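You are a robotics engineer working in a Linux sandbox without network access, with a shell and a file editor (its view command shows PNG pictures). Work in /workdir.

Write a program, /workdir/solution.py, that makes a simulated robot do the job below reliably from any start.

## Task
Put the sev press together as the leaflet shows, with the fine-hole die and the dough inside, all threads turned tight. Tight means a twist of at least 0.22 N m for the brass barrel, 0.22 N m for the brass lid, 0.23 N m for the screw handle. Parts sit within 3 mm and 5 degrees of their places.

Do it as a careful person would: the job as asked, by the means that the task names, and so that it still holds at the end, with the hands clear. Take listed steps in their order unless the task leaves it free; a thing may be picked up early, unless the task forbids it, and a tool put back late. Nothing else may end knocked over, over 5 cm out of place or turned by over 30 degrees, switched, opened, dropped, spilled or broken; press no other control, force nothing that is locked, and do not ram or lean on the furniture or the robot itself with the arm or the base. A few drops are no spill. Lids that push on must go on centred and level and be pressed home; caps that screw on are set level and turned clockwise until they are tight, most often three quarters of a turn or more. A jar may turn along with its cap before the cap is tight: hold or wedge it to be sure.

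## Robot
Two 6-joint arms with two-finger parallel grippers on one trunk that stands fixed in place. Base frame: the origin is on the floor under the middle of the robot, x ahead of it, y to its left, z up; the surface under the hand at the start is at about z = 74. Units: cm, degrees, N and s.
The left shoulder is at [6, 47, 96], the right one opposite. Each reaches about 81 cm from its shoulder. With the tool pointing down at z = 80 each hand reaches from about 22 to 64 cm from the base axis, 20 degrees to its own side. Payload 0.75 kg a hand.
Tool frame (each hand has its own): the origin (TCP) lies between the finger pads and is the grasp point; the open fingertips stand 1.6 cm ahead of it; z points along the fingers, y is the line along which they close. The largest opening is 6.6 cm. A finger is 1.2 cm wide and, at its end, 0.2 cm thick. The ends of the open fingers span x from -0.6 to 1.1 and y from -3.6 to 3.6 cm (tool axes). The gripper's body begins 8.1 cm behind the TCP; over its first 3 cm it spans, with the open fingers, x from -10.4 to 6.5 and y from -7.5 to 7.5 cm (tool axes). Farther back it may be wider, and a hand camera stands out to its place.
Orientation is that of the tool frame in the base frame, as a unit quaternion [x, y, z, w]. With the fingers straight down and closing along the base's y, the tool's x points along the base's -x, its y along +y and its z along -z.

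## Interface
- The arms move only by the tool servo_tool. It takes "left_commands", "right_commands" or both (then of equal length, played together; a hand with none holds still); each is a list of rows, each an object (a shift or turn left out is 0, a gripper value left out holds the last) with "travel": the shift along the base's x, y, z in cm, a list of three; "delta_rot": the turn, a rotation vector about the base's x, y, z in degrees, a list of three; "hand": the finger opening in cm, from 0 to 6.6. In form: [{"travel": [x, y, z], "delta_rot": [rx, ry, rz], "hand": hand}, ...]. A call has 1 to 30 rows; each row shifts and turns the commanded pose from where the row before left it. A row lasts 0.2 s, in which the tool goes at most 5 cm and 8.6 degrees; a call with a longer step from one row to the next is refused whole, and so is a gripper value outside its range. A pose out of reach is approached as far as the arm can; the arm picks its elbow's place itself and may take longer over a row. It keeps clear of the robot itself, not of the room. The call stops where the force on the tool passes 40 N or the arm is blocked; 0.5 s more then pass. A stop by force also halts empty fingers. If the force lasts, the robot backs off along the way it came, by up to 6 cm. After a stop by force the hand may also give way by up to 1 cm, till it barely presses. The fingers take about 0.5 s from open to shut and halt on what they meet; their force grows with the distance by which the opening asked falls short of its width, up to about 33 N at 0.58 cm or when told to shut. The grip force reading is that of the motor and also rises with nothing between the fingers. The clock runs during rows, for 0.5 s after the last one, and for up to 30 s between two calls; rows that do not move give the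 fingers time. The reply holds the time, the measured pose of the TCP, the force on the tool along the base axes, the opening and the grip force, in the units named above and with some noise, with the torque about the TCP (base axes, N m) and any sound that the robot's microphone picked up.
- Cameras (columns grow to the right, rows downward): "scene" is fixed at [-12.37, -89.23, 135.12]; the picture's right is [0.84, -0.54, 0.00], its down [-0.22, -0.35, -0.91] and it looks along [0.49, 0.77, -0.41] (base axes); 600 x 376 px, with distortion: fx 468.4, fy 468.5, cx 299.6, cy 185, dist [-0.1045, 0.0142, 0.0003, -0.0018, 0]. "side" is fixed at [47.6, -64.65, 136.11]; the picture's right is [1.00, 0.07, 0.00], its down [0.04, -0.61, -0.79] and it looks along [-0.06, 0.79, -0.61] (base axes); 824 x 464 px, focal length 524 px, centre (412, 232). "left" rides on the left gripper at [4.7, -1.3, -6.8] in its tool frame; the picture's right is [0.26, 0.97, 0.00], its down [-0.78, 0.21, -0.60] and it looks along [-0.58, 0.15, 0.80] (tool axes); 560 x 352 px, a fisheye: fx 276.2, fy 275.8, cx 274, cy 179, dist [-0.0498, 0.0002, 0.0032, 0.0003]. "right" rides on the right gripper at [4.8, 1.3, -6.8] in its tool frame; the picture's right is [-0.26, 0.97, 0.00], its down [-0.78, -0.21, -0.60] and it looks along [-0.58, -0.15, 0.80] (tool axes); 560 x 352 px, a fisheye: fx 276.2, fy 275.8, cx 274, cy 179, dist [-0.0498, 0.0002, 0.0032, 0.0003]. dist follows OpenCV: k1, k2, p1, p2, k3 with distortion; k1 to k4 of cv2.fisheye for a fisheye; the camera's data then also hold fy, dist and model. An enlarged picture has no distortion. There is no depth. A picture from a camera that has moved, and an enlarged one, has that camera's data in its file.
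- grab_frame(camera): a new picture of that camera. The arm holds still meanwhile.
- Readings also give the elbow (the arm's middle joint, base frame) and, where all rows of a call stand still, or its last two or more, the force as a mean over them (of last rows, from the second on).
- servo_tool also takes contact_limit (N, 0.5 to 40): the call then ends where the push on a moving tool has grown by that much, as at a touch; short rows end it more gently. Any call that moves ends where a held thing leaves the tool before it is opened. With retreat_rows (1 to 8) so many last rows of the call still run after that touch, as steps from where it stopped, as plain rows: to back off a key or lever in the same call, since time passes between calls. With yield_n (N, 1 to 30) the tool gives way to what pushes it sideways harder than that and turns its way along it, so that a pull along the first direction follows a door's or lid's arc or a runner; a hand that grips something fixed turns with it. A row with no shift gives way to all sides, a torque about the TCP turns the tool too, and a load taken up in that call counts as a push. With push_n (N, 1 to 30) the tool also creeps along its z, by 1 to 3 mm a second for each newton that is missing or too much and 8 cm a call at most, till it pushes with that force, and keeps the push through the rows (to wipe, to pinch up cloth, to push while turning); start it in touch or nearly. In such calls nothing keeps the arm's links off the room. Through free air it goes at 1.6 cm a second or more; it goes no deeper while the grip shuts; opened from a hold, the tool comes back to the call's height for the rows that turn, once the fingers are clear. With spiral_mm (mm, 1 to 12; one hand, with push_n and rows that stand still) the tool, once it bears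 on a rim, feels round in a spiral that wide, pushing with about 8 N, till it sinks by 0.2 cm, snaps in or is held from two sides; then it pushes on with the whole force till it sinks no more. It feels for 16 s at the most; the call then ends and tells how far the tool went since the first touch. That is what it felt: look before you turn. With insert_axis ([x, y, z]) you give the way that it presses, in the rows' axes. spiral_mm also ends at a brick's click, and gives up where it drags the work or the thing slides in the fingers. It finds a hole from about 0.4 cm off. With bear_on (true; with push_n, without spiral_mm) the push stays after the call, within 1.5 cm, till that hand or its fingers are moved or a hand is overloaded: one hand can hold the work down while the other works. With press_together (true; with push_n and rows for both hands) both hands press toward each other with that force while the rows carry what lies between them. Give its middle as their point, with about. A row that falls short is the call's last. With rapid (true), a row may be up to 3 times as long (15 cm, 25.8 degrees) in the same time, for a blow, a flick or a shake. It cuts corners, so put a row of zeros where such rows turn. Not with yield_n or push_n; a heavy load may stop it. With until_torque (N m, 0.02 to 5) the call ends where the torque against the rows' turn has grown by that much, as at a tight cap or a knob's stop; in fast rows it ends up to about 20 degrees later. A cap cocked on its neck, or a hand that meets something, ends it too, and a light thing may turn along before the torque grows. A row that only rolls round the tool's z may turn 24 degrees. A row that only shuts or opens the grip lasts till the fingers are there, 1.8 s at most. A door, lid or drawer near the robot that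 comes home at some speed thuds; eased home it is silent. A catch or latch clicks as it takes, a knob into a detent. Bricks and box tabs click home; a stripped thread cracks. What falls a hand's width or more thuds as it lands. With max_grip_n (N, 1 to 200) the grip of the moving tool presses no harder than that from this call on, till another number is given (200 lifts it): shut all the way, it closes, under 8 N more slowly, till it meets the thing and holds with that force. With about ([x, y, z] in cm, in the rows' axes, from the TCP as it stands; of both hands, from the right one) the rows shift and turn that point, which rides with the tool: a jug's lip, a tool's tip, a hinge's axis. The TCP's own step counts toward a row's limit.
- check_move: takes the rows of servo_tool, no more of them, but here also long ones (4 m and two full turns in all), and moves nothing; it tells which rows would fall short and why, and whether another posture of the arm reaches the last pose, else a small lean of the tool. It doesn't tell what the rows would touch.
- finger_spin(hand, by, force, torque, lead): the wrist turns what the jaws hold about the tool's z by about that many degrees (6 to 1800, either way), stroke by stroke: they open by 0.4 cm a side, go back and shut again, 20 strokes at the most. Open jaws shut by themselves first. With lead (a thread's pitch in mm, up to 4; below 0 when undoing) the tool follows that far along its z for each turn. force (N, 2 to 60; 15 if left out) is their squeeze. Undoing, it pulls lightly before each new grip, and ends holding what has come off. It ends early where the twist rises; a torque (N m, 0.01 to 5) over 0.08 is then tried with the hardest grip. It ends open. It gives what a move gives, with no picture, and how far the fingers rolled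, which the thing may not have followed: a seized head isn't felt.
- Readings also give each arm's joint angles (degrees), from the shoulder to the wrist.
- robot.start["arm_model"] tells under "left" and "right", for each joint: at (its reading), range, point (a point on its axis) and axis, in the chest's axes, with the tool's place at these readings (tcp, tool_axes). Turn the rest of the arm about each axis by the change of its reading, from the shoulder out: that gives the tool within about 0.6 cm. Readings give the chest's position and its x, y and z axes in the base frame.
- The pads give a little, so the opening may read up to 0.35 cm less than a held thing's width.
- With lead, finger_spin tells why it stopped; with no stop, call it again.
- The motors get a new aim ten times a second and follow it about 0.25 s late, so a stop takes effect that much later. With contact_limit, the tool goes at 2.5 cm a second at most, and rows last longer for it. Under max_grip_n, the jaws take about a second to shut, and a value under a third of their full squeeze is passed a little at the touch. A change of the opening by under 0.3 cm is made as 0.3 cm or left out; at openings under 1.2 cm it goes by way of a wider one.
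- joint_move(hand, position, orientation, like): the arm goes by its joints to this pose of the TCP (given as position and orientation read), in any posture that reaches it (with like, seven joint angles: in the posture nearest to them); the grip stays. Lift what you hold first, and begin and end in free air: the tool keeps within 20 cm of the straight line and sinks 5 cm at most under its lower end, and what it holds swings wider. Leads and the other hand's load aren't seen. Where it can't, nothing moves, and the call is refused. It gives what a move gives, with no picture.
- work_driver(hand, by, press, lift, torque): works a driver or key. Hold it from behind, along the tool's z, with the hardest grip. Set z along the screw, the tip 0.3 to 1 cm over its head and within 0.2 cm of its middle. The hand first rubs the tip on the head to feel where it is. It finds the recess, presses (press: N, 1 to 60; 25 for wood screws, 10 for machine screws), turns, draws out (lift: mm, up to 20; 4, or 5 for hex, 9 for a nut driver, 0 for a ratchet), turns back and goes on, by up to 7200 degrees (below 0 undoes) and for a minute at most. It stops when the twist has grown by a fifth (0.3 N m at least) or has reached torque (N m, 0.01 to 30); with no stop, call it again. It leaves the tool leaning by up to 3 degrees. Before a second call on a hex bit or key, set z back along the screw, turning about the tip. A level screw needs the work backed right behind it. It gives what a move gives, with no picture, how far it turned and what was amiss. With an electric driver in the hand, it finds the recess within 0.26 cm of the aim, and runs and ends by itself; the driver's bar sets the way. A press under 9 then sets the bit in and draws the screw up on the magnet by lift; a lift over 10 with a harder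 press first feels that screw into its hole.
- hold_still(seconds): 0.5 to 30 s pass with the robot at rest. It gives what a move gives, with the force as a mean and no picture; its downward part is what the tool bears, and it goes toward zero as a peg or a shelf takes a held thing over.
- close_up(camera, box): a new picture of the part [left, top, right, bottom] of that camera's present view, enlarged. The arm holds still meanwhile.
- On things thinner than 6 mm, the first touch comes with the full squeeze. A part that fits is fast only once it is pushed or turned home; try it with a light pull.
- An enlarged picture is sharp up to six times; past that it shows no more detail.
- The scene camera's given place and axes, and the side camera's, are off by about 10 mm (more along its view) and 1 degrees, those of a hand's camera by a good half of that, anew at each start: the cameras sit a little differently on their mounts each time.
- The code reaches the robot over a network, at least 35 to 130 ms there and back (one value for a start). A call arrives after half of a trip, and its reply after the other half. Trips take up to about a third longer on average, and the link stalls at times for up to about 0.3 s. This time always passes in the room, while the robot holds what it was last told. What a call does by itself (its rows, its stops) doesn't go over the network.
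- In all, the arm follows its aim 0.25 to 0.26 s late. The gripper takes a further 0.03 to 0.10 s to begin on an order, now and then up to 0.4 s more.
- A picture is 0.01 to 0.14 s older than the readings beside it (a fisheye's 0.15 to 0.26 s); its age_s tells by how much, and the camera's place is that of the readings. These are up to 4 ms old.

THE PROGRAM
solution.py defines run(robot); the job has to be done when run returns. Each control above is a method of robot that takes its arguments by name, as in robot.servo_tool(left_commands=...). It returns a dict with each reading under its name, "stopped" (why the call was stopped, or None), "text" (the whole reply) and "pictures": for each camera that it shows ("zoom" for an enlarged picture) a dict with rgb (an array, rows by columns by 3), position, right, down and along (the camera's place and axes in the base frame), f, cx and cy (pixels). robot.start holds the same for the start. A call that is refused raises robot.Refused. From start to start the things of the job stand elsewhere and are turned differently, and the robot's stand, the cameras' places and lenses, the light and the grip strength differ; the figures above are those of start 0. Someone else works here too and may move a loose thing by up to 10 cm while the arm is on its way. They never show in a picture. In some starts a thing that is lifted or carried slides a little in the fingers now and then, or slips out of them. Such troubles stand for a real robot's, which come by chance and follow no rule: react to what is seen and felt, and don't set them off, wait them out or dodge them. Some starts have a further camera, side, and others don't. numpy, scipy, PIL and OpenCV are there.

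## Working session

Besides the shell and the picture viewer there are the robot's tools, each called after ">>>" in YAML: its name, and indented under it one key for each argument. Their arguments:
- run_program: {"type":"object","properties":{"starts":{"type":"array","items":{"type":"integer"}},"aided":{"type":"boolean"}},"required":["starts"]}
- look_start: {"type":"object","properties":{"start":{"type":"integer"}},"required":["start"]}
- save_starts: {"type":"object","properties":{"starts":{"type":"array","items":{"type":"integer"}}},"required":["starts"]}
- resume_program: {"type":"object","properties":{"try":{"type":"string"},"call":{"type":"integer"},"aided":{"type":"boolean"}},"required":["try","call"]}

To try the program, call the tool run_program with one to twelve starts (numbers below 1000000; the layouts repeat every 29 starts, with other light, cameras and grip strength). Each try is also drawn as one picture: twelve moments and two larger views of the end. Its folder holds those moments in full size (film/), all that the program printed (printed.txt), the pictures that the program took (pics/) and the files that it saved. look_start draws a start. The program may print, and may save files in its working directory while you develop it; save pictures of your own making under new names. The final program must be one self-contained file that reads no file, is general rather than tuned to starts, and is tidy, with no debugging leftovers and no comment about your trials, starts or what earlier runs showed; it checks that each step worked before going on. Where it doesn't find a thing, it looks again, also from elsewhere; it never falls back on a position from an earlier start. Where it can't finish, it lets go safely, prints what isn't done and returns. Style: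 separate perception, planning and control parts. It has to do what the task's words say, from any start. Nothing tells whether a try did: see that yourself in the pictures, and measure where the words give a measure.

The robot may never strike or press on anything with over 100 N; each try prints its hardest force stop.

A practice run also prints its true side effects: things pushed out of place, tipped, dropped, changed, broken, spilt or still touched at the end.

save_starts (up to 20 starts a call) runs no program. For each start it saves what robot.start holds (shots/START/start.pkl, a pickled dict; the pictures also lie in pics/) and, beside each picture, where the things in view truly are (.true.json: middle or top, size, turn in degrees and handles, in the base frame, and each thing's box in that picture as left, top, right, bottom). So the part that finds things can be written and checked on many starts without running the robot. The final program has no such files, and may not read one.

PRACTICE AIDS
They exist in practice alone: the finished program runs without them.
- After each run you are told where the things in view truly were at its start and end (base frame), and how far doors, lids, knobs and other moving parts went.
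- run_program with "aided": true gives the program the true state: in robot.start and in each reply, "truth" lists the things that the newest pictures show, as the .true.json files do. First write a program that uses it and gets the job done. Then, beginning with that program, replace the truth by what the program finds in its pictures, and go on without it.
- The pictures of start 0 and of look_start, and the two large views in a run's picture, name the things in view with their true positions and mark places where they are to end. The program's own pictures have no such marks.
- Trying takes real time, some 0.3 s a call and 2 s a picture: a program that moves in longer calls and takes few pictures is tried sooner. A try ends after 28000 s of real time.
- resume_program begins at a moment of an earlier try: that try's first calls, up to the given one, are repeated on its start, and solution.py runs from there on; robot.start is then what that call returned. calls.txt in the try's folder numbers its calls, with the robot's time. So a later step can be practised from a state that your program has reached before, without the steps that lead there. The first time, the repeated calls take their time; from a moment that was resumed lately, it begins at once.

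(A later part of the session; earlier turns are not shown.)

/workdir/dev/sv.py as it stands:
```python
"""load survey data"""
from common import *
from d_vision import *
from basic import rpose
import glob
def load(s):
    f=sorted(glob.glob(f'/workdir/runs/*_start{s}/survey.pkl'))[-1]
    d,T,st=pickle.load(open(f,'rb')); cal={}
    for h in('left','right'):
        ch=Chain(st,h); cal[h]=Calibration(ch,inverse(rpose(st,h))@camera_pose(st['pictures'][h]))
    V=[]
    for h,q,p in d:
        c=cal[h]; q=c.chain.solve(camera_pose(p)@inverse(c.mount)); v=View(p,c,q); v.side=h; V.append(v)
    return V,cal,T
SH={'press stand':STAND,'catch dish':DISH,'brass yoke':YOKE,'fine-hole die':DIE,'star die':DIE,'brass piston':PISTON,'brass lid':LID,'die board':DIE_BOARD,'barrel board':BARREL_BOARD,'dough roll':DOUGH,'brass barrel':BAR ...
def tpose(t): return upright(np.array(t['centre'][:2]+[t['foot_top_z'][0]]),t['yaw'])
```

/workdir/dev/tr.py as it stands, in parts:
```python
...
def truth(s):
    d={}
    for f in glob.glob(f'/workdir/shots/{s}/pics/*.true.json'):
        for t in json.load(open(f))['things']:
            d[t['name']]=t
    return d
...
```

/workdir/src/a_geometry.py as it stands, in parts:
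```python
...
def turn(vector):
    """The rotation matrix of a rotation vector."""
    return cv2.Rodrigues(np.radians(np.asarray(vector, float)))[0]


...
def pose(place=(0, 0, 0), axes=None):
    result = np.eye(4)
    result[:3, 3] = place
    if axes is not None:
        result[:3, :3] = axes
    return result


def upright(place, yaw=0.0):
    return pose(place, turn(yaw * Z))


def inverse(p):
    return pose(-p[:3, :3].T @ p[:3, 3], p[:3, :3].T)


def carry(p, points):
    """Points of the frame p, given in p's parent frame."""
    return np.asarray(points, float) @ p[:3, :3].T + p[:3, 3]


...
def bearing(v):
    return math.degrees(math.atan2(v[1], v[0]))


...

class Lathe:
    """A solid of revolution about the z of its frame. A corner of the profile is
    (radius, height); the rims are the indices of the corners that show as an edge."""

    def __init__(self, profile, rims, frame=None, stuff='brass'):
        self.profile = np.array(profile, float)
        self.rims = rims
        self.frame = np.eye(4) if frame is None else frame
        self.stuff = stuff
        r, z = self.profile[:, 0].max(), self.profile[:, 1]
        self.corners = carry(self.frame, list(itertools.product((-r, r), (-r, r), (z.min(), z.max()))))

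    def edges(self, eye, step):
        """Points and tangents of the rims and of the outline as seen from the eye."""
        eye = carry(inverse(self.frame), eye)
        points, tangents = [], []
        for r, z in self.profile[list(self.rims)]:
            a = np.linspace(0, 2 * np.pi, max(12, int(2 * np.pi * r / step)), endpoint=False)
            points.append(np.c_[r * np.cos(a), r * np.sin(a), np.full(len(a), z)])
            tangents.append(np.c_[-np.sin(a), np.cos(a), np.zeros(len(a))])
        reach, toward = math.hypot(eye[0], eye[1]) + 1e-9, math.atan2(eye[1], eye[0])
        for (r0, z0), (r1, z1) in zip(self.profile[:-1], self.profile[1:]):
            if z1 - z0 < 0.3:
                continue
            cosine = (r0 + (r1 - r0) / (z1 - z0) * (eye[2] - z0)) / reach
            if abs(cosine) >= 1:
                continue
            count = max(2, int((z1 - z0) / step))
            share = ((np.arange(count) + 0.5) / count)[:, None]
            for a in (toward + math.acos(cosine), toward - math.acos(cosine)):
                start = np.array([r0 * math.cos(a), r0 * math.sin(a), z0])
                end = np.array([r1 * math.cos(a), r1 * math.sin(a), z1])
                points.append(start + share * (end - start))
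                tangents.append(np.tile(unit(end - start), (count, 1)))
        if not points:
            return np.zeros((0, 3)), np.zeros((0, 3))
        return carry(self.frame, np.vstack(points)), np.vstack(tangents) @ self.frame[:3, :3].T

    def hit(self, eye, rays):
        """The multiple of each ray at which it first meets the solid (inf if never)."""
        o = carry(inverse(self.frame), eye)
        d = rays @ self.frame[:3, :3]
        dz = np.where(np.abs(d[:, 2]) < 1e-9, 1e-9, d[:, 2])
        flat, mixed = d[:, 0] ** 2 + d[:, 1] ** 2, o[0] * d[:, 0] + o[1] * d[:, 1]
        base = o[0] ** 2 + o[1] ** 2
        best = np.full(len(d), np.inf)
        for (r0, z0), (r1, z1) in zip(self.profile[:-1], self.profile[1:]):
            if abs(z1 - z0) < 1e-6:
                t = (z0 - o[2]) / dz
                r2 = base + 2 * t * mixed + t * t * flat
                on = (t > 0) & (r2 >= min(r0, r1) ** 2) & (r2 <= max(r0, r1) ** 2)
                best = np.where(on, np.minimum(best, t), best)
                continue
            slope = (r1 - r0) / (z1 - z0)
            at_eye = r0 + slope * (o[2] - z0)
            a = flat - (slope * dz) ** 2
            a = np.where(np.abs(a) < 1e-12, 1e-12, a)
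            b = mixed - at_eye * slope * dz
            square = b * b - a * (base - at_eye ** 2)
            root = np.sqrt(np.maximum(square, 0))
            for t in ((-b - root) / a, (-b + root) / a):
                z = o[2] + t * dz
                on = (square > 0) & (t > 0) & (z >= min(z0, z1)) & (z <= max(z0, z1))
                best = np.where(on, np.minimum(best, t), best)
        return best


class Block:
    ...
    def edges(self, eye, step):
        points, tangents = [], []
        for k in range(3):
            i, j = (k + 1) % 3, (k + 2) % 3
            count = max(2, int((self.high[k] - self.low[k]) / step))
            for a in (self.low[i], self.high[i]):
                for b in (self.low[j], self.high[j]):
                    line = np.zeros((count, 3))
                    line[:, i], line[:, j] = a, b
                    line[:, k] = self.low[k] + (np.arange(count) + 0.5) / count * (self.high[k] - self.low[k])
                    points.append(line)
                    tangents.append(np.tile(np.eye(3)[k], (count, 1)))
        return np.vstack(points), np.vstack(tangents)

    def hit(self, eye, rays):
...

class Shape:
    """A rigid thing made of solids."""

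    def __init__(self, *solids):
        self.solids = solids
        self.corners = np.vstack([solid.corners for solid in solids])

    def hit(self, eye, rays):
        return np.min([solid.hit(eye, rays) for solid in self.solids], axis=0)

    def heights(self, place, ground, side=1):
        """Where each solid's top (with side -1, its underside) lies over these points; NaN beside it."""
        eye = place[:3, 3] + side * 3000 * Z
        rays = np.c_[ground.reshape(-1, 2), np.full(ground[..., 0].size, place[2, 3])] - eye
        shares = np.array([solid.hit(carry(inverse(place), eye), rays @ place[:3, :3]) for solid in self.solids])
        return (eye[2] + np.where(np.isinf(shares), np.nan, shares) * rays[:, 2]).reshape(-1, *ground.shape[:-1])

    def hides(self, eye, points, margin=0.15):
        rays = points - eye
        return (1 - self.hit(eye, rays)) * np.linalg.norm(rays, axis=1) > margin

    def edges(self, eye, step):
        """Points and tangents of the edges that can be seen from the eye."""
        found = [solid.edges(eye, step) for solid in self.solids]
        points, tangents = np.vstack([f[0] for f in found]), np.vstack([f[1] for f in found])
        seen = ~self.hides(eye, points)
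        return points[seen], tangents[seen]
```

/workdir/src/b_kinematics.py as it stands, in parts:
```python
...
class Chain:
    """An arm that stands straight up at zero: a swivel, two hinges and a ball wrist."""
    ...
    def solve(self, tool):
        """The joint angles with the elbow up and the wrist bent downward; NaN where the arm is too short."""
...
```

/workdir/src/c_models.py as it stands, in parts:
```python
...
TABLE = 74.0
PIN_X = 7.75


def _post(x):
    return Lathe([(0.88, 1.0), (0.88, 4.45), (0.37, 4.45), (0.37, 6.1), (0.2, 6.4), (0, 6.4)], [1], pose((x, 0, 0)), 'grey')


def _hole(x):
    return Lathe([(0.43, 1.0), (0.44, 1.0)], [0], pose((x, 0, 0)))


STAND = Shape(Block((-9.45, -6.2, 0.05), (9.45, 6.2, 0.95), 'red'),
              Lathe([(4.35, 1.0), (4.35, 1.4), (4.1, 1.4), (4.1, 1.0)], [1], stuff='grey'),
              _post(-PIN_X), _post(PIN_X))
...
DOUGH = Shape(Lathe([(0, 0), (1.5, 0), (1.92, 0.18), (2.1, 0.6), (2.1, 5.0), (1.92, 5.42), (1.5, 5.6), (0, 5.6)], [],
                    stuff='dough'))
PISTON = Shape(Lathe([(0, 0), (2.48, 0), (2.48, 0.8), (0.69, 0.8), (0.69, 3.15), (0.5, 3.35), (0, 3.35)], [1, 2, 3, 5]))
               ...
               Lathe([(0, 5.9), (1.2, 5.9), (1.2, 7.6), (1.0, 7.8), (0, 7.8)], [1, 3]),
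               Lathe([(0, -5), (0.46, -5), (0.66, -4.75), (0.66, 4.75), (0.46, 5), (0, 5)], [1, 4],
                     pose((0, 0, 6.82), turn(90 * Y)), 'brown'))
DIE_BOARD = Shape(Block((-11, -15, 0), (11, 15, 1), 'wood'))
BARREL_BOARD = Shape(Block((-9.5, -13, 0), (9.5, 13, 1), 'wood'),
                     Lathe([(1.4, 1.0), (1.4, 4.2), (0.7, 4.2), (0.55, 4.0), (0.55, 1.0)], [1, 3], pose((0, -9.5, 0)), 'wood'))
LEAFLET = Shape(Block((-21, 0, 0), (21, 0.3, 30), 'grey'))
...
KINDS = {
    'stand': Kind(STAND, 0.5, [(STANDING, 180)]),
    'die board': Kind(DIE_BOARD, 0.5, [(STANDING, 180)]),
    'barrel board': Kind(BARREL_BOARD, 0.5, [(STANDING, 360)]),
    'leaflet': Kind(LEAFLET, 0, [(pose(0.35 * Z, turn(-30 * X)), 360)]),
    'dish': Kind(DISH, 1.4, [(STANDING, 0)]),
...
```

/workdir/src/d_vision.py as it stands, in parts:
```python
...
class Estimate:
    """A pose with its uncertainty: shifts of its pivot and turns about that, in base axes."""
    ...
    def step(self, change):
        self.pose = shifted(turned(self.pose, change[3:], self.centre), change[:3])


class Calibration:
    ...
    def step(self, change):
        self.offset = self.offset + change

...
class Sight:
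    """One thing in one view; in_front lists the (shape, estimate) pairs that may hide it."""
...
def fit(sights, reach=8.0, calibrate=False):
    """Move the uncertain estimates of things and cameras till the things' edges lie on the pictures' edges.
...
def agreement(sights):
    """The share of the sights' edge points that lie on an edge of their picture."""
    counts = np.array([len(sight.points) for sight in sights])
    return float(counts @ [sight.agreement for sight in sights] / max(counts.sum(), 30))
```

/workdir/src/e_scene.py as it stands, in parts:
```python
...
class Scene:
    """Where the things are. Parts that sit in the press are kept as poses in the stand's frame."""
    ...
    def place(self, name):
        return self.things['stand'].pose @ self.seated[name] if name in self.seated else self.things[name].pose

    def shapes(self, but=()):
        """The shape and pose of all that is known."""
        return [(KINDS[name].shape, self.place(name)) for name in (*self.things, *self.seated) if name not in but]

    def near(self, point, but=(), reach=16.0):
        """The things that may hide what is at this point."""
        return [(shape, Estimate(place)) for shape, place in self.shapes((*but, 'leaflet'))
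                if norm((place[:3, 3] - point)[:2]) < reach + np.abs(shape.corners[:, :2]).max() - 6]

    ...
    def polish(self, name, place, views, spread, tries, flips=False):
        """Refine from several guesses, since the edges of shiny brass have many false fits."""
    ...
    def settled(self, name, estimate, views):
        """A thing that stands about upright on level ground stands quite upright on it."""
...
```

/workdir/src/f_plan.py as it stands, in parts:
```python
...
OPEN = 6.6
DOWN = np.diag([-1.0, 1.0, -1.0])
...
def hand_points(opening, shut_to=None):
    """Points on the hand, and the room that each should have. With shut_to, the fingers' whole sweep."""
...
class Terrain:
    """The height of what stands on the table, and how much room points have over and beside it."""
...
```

View /tmp/m.png

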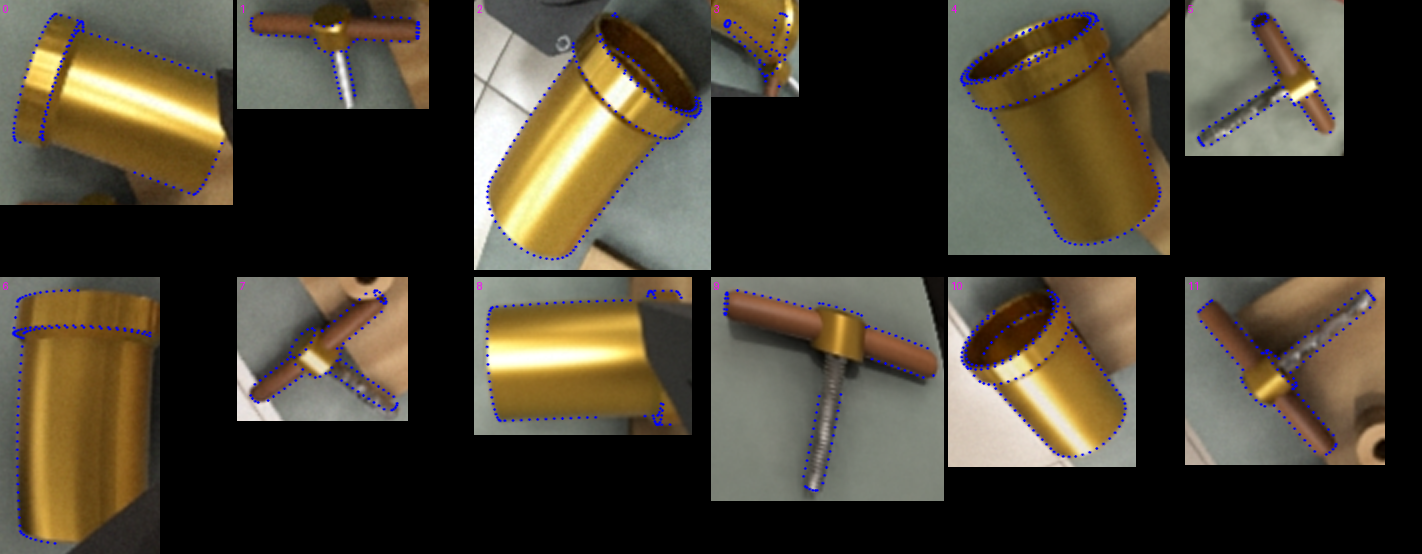

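```bash
cd /workdir; python - <<'EOF'
s=open('src/a_geometry.py').read()
a=s.index('class Lathe:')
head,tail=s[:a],s[a:]
tail=tail.replace('''class Lathe:
    """A solid of revolution about the z of its frame. A corner of the profile is
    (radius, height); the rims are the indices of the corners that show as an edge."""

    def __init__(self, profile, rims, frame=None, stuff='brass'):
        self.profile = np.array(profile, float)
        self.rims = rims
        self.frame = np.eye(4) if frame is None else frame
        self.stuff = stuff
        r, z = self.profile[:, 0].max(), self.profile[:, 1]
        self.corners = carry(self.frame, list(itertools.product((-r, r), (-r, r), (z.min(), z.max()))))
''','''class Lathe:
    """A solid of revolution about z. A corner of the profile is (radius, height); the rims are the
    indices of the corners that show as an edge."""

    def __init__(self, profile, rims, stuff='brass'):
        self.profile, self.rims, self.stuff = np.array(profile, float), rims, stuff
        r, z = self.profile[:, 0].max(), self.profile[:, 1]
        self.corners = np.array(list(itertools.product((-r, r), (-r, r), (z.min(), z.max()))))
''')
tail=tail.replace("        eye = carry(inverse(self.frame), eye)\n        points, tangents = [], []\n","        points, tangents = [np.zeros((0, 3))], [np.zeros((0, 3))]\n")
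tail=tail.replace('''        if not points:
            return np.zeros((0, 3)), np.zeros((0, 3))
        return carry(self.frame, np.vstack(points)), np.vstack(tangents) @ self.frame[:3, :3].T
''','''        return np.vstack(points), np.vstack(tangents)
''')
tail=tail.replace('''    def hit(self, eye, rays):
        """The multiple of each ray at which it first meets the solid (inf if never)."""
        o = carry(inverse(self.frame), eye)
        d = rays @ self.frame[:3, :3]
''','''    def hit(self, o, d):
        """The multiple of each ray d from o at which it first meets the solid (inf if never)."""
''')
tail=tail.replace('''class Shape:
''','''class Moved:
    """A solid put at a pose."""

    def __init__(self, solid, place):
        self.solid, self.place, self.back, self.stuff = solid, place, inverse(place), solid.stuff
        self.corners = carry(place, solid.corners)

    def edges(self, eye, step):
        points, tangents = self.solid.edges(carry(self.back, eye), step)
        return carry(self.place, points), tangents @ self.place[:3, :3].T

    def hit(self, eye, rays):
        return self.solid.hit(carry(self.back, eye), rays @ self.place[:3, :3])


class Shape:
''')
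open('src/a_geometry.py','w').write(head+tail)
s=open('src/c_models.py').read()
s=s.replace("return Lathe([(0.88, 1.0), (0.88, 4.45), (0.37, 4.45), (0.37, 6.1), (0.2, 6.4), (0, 6.4)], [1], pose((x, 0, 0)), 'grey')","return Moved(Lathe([(0.88, 1.0), (0.88, 4.45), (0.37, 4.45), (0.37, 6.1), (0.2, 6.4), (0, 6.4)], [1], 'grey'), pose(x * X))")
s=s.replace("return Lathe([(0.43, 1.0), (0.44, 1.0)], [0], pose((x, 0, 0)))","return Moved(Lathe([(0.43, 1.0), (0.44, 1.0)], [0]), pose(x * X))")
s=s.replace('''               Lathe([(0, -5), (0.46, -5), (0.66, -4.75), (0.66, 4.75), (0.46, 5), (0, 5)], [1, 4],
                     pose((0, 0, 6.82), turn(90 * Y)), 'brown'))''','''               Moved(Lathe([(0, -5), (0.46, -5), (0.66, -4.75), (0.66, 4.75), (0.46, 5), (0, 5)], [1, 4], 'brown'),
                     pose(BAR_Z * Z, turn(90 * Y))))''')
s=s.replace("Lathe([(1.4, 1.0), (1.4, 4.2), (0.7, 4.2), (0.55, 4.0), (0.55, 1.0)], [1, 3], pose((0, -9.5, 0)), 'wood'))","Moved(Lathe([(1.4, 1.0), (1.4, 4.2), (0.7, 4.2), (0.55, 4.0), (0.55, 1.0)], [1, 3], 'wood'), SOCKET))")
s=s.replace("PIN_X = 7.75\n","PIN_X = 7.75\nBAR_Z = 6.82\nSOCKET = pose((0, -9.5, 0))\n").replace("stuff='grey'","'grey'").replace("stuff='dough'","'dough'")
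open('src/c_models.py','w').write(s)

s=open('src/e_scene.py').read()
s=s.replace('''    def near(self, point''','''    def press(self):
        """The stand and all that sits in it, as one shape."""
        return Shape(*STAND.solids, *(Moved(solid, place) for name, place in self.seated.items() for solid in KINDS[name].shape.solids))

    def near(self, point''')
s+='''
    def check(self, name, view):
        """Bring a loose thing's place up to date from a close view. Tells whether it is still about there."""
        guess = self.place(name)
        estimate, score = self.polish(name, guess, [view], [0.4, 0.4, 0.2, 5, 5, 5], 6)
        self.scores[name] = score  # DEV
        if score < 0.38:
            return False
        self.things[name] = self.settled(name, estimate, [view])
        return True

    def sight_press(self, view, held=None, reach=6.0):
        """Bring the stand's place up to date from a view. Tells how well the press agrees with the view."""
        stand = Estimate(self.place('stand'), [0.3, 0.3, 0.08, 0.15, 0.15, 1.5], 8 * Z)
        stand.guess = upright((*stand.pose[:2, 3], TABLE), bearing(stand.pose[:3, 0]))
        sight = Sight(view, self.press(), stand, [held] if held else [])
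        fit([sight], reach)
        score = agreement([sight])
        if score > 0.33:
            self.things['stand'] = stand
        return score

    def sight_held(self, name, view, in_hand, spread):
        """Where a held part sits in the hand, and how well that agrees with the view."""
        kind, tool, chance = KINDS[name], view.tool, np.random.default_rng(0)
        best, top = None, -1.0
        for attempt in range(8):
            held = Estimate(tool @ in_hand, spread, carry(inverse(in_hand), 0.8 * Z), tool[:3, :3])
            if attempt:
                held.step(chance.multivariate_normal(np.zeros(6), held.covariance))
            sight = Sight(view, kind.shape, held)
            fit([sight], 12)
            score = agreement([sight]) - 0.004 * held.offset @ held.weight @ held.offset
            if score > top:
                best, top = held, score
        return inverse(tool) @ best.pose, top
'''
open('src/e_scene.py','w').write(s)

s=open('src/f_plan.py').read()
s+='''

class Hold:
    """A way to hold a part: the tool's pose in the part's frame. The pads meet at `point`, `bite` behind
    their tips; they close along the y of `axes`, and the tool leans by `tilt` about that line, camera up."""

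    def __init__(self, point, width, tilt, bite, axes=np.eye(3), dislike=0.0):
        self.tool = pose(point, axes @ turn(tilt * Y) @ DOWN) @ pose((-0.25, 0, bite - 1.6))
        self.width, self.tilt, self.opening = width, tilt, min(OPEN, width + 2.2)
        self.dislike = dislike + abs(tilt) / 45 * (1 if tilt > 0 else 2.5)


def _over(floor, tilt, bite=0.35):
    """The point of the axis at which the pads meet if the fingers' lowest corner is at this height."""
    return (floor + bite * math.cos(math.radians(tilt)) + 0.62 * abs(math.sin(math.radians(tilt)))) * Z


class Part:
    """How a part is handled. seat: the height of its place over the stand's foot; entry: how far over that
    it meets the press; clear: how far over that it may move sideways; spins: turns that leave it the same."""

    def __init__(self, seat, entry, clear, holds, spins=range(0, 360, 15), force=200, threaded=False):
        self.seat, self.entry, self.clear, self.holds, self.force, self.threaded = seat, entry, clear, holds, force, threaded
        self.spins = np.array([upright((0, 0, 0), spin) for spin in spins])


LEANS = (-30, -15, 0, 12, 24, 36, 48)
PARTS = {
    'dish': Part(1.0, 0.4, 5.4, [Hold((0, 5.62, 2.0), 0.2, tilt, 0.55, turn(-14 * X) @ turn(flip * Z))
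                                 for tilt in (-24, -12, 0, 12, 24) for flip in (0, 180)]),
    'yoke': Part(4.45, 1.95, 1.95, [Hold(_over(1.35, tilt), 5.44, tilt, 0.35, turn(yaw * Z))
                                    for tilt in LEANS for yaw in range(0, 180, 15)], (0, 180)),
    'die': Part(6.3, 0.55, 0.55, [Hold(_over(0.55, tilt), 4.96, tilt, 0.35) for tilt in LEANS]),
    'barrel': Part(5.65, 1.2, 2.05, [Hold(6.0 * Z, 5.48, tilt, 0.9) for tilt in (*LEANS, 60, 72, -45, -60)], threaded=True),
    'dough': Part(6.5, 7.75, 7.75, [Hold(height * Z, 4.2, tilt, 0.7, dislike=dislike) for tilt in (*LEANS, 60)
                                    for height, dislike in ((4.5, 0), (3.2, 1))], force=5),
    'piston': Part(12.1, 2.15, 2.15, [Hold(2.7 * Z, 1.38, tilt, 0.6) for tilt in (*LEANS, 60)]),
    'lid': Part(13.25, 1.0, 2.2, [Hold(3.0 * Z, 2.94, tilt, 0.8) for tilt in (*LEANS, 60)], threaded=True),
    'handle': Part(15.45, 1.8, 1.8, [Hold((2.6 * side, 0, BAR_Z), 1.32, 0, 0.7, turn(roll * X) @ turn(flip * Z), 0.5 + abs(roll) / 45)
                                     for side in (-1, 1) for roll in (36, 48, 60, 72) for flip in (0, 180)]
                   + [Hold(BAR_Z * Z, 2.4, tilt, 0.7) for tilt in LEANS[:6]], (0, 180), threaded=True),
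}


def strain(chain, tools, opening, terrain, width=None):
    """How awkward each of these tool poses is to come to, to work at and to leave; inf where it can't be done."""
    shape, tools = tools.shape[:-2], tools.reshape(-1, 4, 4)
    result = np.full(len(tools), np.inf)
    poses = np.stack([tools, tools, tools])
    poses[1, :, :3, 3] -= 5 * tools[:, :3, 2]
    poses[2, :, 2, 3] += 4
    q = chain.solve(poses)
    margin = chain.margin(q).min(0)
    able = np.flatnonzero((margin > 0) & (tools[:, 2, 2] < 0.1) & (np.abs(q - q[0]).max((0, 2)) < 45))
    points, needs = hand_points(opening, width)
    for batch in np.array_split(able, len(able) // 400 + 1):
        spare = terrain.spare(chain, q[:2, batch], points, needs).min(0)
        cost = np.exp(-margin[batch] / 8) * 2 + np.exp(-np.maximum(spare, 0) / 0.25) + np.abs(q[0, batch, 3]) / 120
        result[batch] = np.where(spare >= 0, cost, np.inf)
    return result.reshape(shape)


def best_holds(chain, part, places, terrain, rise=0.0):
    """For each of the part's places and holds: the least strain over the part's spins, and the tool's pose for it."""
    tools = np.einsum('pij,sjk,hkl->phsil', np.array(places), part.spins, np.array([hold.tool for hold in part.holds]))
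    tools[..., 2, 3] += rise
    cost = np.empty(tools.shape[:3])
    for width in {hold.width for hold in part.holds}:
        which = [i for i, hold in enumerate(part.holds) if hold.width == width]
        cost[:, which] = strain(chain, tools[:, which], part.holds[which[0]].opening, terrain, width)
    best = cost.argmin(2)[..., None]
    return np.take_along_axis(cost, best, 2)[..., 0], np.take_along_axis(tools, best[..., None, None], 2)[:, :, 0]
'''
open('src/f_plan.py','w').write(s)
EOF
cat > dev/plan1.py <<'EOF'
"""offline: direct plans on all layouts from truth"""
from sv import *
from f_plan import *
import time
N={'stand':'press stand','die board':'die board','barrel board':'barrel board','dish':'catch dish','yoke':'brass yoke','die':'fine-hole die','barrel':'brass barrel','dough':'dough roll','piston':'brass piston','lid':'brass lid','handle':'screw handle','star die':'star die'}
def true_scene(s):
    T=truth(s); sc=Scene()
    for n,m in N.items():
        t=T[m]; c=np.array(t['centre'])
        if t['tilt']<45: p=upright(c-t['size'][2]/2*Z+(.3*Z if t['tilt'] else 0),t['yaw'])
        else: p=pose(c,turn(t['yaw']*Z)@turn(t['tilt']*X))@pose(-t['size'][2]/2*Z)
        sc.things[n]=Estimate(p)
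    S=sc.place('stand')[:3,3]
    L=tpose(T['leaflet']) if 'leaflet' in T else upright(S+[28,0,0],-90)
    sc.things['leaflet']=Estimate(L@pose((0,-9.6,0))@KINDS['leaflet'].rests[0][0]); return sc
if __name__=='__main__':
  st=pickle.load(open('/workdir/shots/0/start.pkl','rb')); ch={h:Chain(st,h) for h in('left','right')}
  for s in range(29):
    sc=true_scene(s); out=[]; t0=time.time()
    for n,part in PARTS.items():
        T=Terrain(sc.shapes([n])); goal=[sc.place('stand')@upright(part.seat*Z,y) for y in (range(0,180,15) if n=='handle' else [0])]; best=(np.inf,); pk=pl=''
        for h in ch:
            a=best_holds(ch[h],part,[sc.place(n)],T)[0][0]; b=best_holds(ch[h],part,goal,T,part.entry if n in('dough','piston','handle') else .2)[0].min(0)
            c=a+b+[x.dislike for x in part.holds]; pk+=h[0]*bool(np.isfinite(a).any()); pl+=h[0]*bool(np.isfinite(b).any())
            if c.min()<best[0]: best=(c.min(),h[0],part.holds[c.argmin()].tilt)
        out.append(f"{n} {best[1]}{best[2]} {best[0]:.1f}" if len(best)>1 else f"{n.upper()} {pk}>{pl}")
        del sc.things[n]; sc.seated[n]=pose(part.seat*Z)
    print(s,*out,round(time.time()-t0),sep=' | ')
EOF
cd dev; timeout 500 python plan1.py
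```

```text
0 | dish l0 0.3 | yoke l0 0.1 | die l0 1.3 | barrel r48 2.1 | dough r48 2.1 | piston l24 1.2 | lid r48 2.4 | HANDLE >lr | 1
1 | dish l0 1.0 | yoke l36 2.0 | DIE lr> | barrel r48 2.7 | dough r24 0.8 | piston r12 0.9 | lid r12 1.1 | HANDLE >lr | 0
2 | dish l0 0.2 | yoke l12 0.6 | die l0 2.7 | barrel r36 1.8 | dough r12 0.5 | piston r12 0.4 | lid r12 0.7 | HANDLE >lr | 1
3 | dish l0 0.3 | yoke l12 0.8 | die l0 1.6 | barrel l48 2.5 | dough r48 1.8 | piston r36 2.3 | lid r48 2.5 | HANDLE >lr | 0
4 | dish l0 0.3 | yoke l12 0.8 | DIE lr> | barrel r72 3.0 | dough r36 1.5 | piston r36 1.6 | lid r36 1.8 | HANDLE >lr | 1
5 | dish l0 0.4 | yoke l24 1.2 | DIE lr>r | barrel r60 2.5 | dough r36 2.1 | piston r12 0.4 | lid r12 0.7 | HANDLE >lr | 1
6 | dish l0 0.3 | yoke l0 0.2 | die l0 1.4 | barrel r48 2.3 | dough l0 0.1 | piston r36 1.5 | lid r36 1.8 | handle r0 3.6 | 1
7 | dish l0 0.3 | yoke l0 0.2 | die l0 1.4 | barrel r48 2.4 | dough r24 0.8 | piston r24 0.9 | lid r24 1.1 | HANDLE >lr | 1
8 | dish l0 0.2 | yoke l0 0.2 | die l0 1.4 | barrel r48 3.4 | dough l0 0.2 | piston l24 1.3 | lid r48 2.4 | HANDLE >lr | 1
9 | dish l0 0.2 | yoke l12 0.9 | die r0 2.2 | BARREL >lr | dough r12 0.4 | piston r12 0.4 | lid r12 0.7 | handle r0 4.2 | 1
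10 | dish l0 0.3 | yoke l0 0.2 | die l0 1.4 | BARREL >lr | dough r48 2.1 | piston l36 1.8 | lid r48 2.5 | HANDLE >lr | 1
11 | dish l0 0.3 | yoke l0 0.1 | die l0 1.4 | BARREL >lr | dough l0 0.1 | piston r24 1.0 | lid r24 1.1 | HANDLE >lr | 1
12 | dish l0 0.3 | yoke l12 0.8 | DIE l> | BARREL >lr | dough r24 0.8 | piston r12 0.8 | lid r12 1.0 | HANDLE >lr | 1
13 | dish l0 0.4 | yoke l24 1.1 | DIE l> | barrel r60 2.6 | dough r24 1.1 | piston r24 1.0 | lid r24 1.2 | HANDLE >lr | 0
14 | dish l0 0.7 | yoke l36 1.7 | DIE lr>r | barrel r48 2.1 | DOUGH >lr | piston r0 0.2 | lid r0 0.5 | HANDLE >lr | 1
15 | dish l0 0.3 | yoke l12 0.7 | die l0 1.8 | barrel l48 2.3 | DOUGH >lr | piston l36 1.7 | LID r>lr | HANDLE >lr | 0
16 | dish l0 0.3 | yoke l0 0.1 | die l0 2.1 | barrel r48 2.3 | dough l0 0.1 | piston r24 1.2 | lid r24 1.3 | HANDLE >lr | 1
17 | dish l0 0.3 | yoke l0 0.1 | die l0 1.3 | barrel r72 2.7 | dough r24 1.0 | piston r12 0.7 | lid r12 0.9 | HANDLE >lr | 1
18 | dish l0 0.3 | yoke l0 0.1 | die l0 1.9 | barrel r60 2.6 | dough r24 1.0 | piston r24 1.0 | lid r24 1.1 | handle r0 3.1 | 1
19 | dish l0 0.9 | yoke l36 1.9 | DIE l> | barrel r60 3.7 | dough r36 1.8 | piston r36 1.7 | lid r36 1.9 | HANDLE >lr | 0
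20 | dish l0 0.3 | yoke l0 0.1 | die l0 1.5 | barrel r60 3.0 | dough l36 2.1 | piston l12 0.9 | lid r36 2.2 | HANDLE >lr | 1
21 | dish l0 0.7 | yoke l24 1.7 | DIE l> | barrel r48 2.5 | dough r24 1.1 | piston r24 1.1 | lid r24 1.2 | HANDLE >lr | 1
22 | dish l0 0.3 | yoke l0 0.1 | die l0 2.2 | barrel r72 4.1 | dough l0 0.9 | piston r36 1.4 | lid r36 1.6 | HANDLE >lr | 1
23 | dish l0 0.2 | yoke l12 0.7 | die l0 2.3 | barrel r60 2.4 | dough r24 1.2 | piston r12 0.8 | lid r12 1.0 | HANDLE >lr | 1
24 | dish l0 0.4 | yoke l12 0.7 | DIE l>r | barrel r60 2.3 | dough r0 0.1 | piston r0 0.1 | lid r0 0.4 | HANDLE >lr | 1
25 | dish l0 0.2 | yoke l0 0.4 | die l0 1.4 | BARREL >lr | dough l12 0.5 | piston r12 0.7 | lid r12 0.8 | HANDLE >lr | 1
26 | dish l0 0.9 | yoke l36 2.1 | DIE l> | barrel r48 2.7 | dough r48 2.1 | piston r36 1.9 | lid r36 2.2 | handle r0 3.4 | 0
27 | dish l0 0.3 | yoke l12 1.0 | die r0 2.4 | barrel r48 2.8 | dough r12 0.6 | piston r12 0.5 | lid r12 0.8 | HANDLE >lr | 1
28 | dish l0 0.2 | yoke l12 0.7 | DIE l>r | barrel r60 2.9 | dough r12 0.5 | piston r12 0.4 | lid r12 0.7 | HANDLE >lr | 1
```

```bash
cd /workdir; ls; ls src dev; wc -l src/*
```

```text
dev
pics
runs
shots
solution.py
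src
start0
dev:
__pycache__
basic.py
cal1.py
cal_22.pkl
cal_4.pkl
cal_6.pkl
calfit.py
col.py
common.py
det1.py
det2.py
devkit.py
errfit.py
geo_view.py
geofit.py
geofit2.py
gv.py
leaf.py
mont.py
old_kin.py
ortho.py
plan1.py
reach.py
sv.py
tr.py
watchdog.py

src:
__pycache__
a_geometry.py
b_kinematics.py
c_models.py
d_vision.py
e_scene.py
f_plan.py
g_control.py
      0 src/__pycache__
    219 src/a_geometry.py
     79 src/b_kinematics.py
     77 src/c_models.py
    246 src/d_vision.py
    291 src/e_scene.py
    183 src/f_plan.py
    123 src/g_control.py
   1218 total
```

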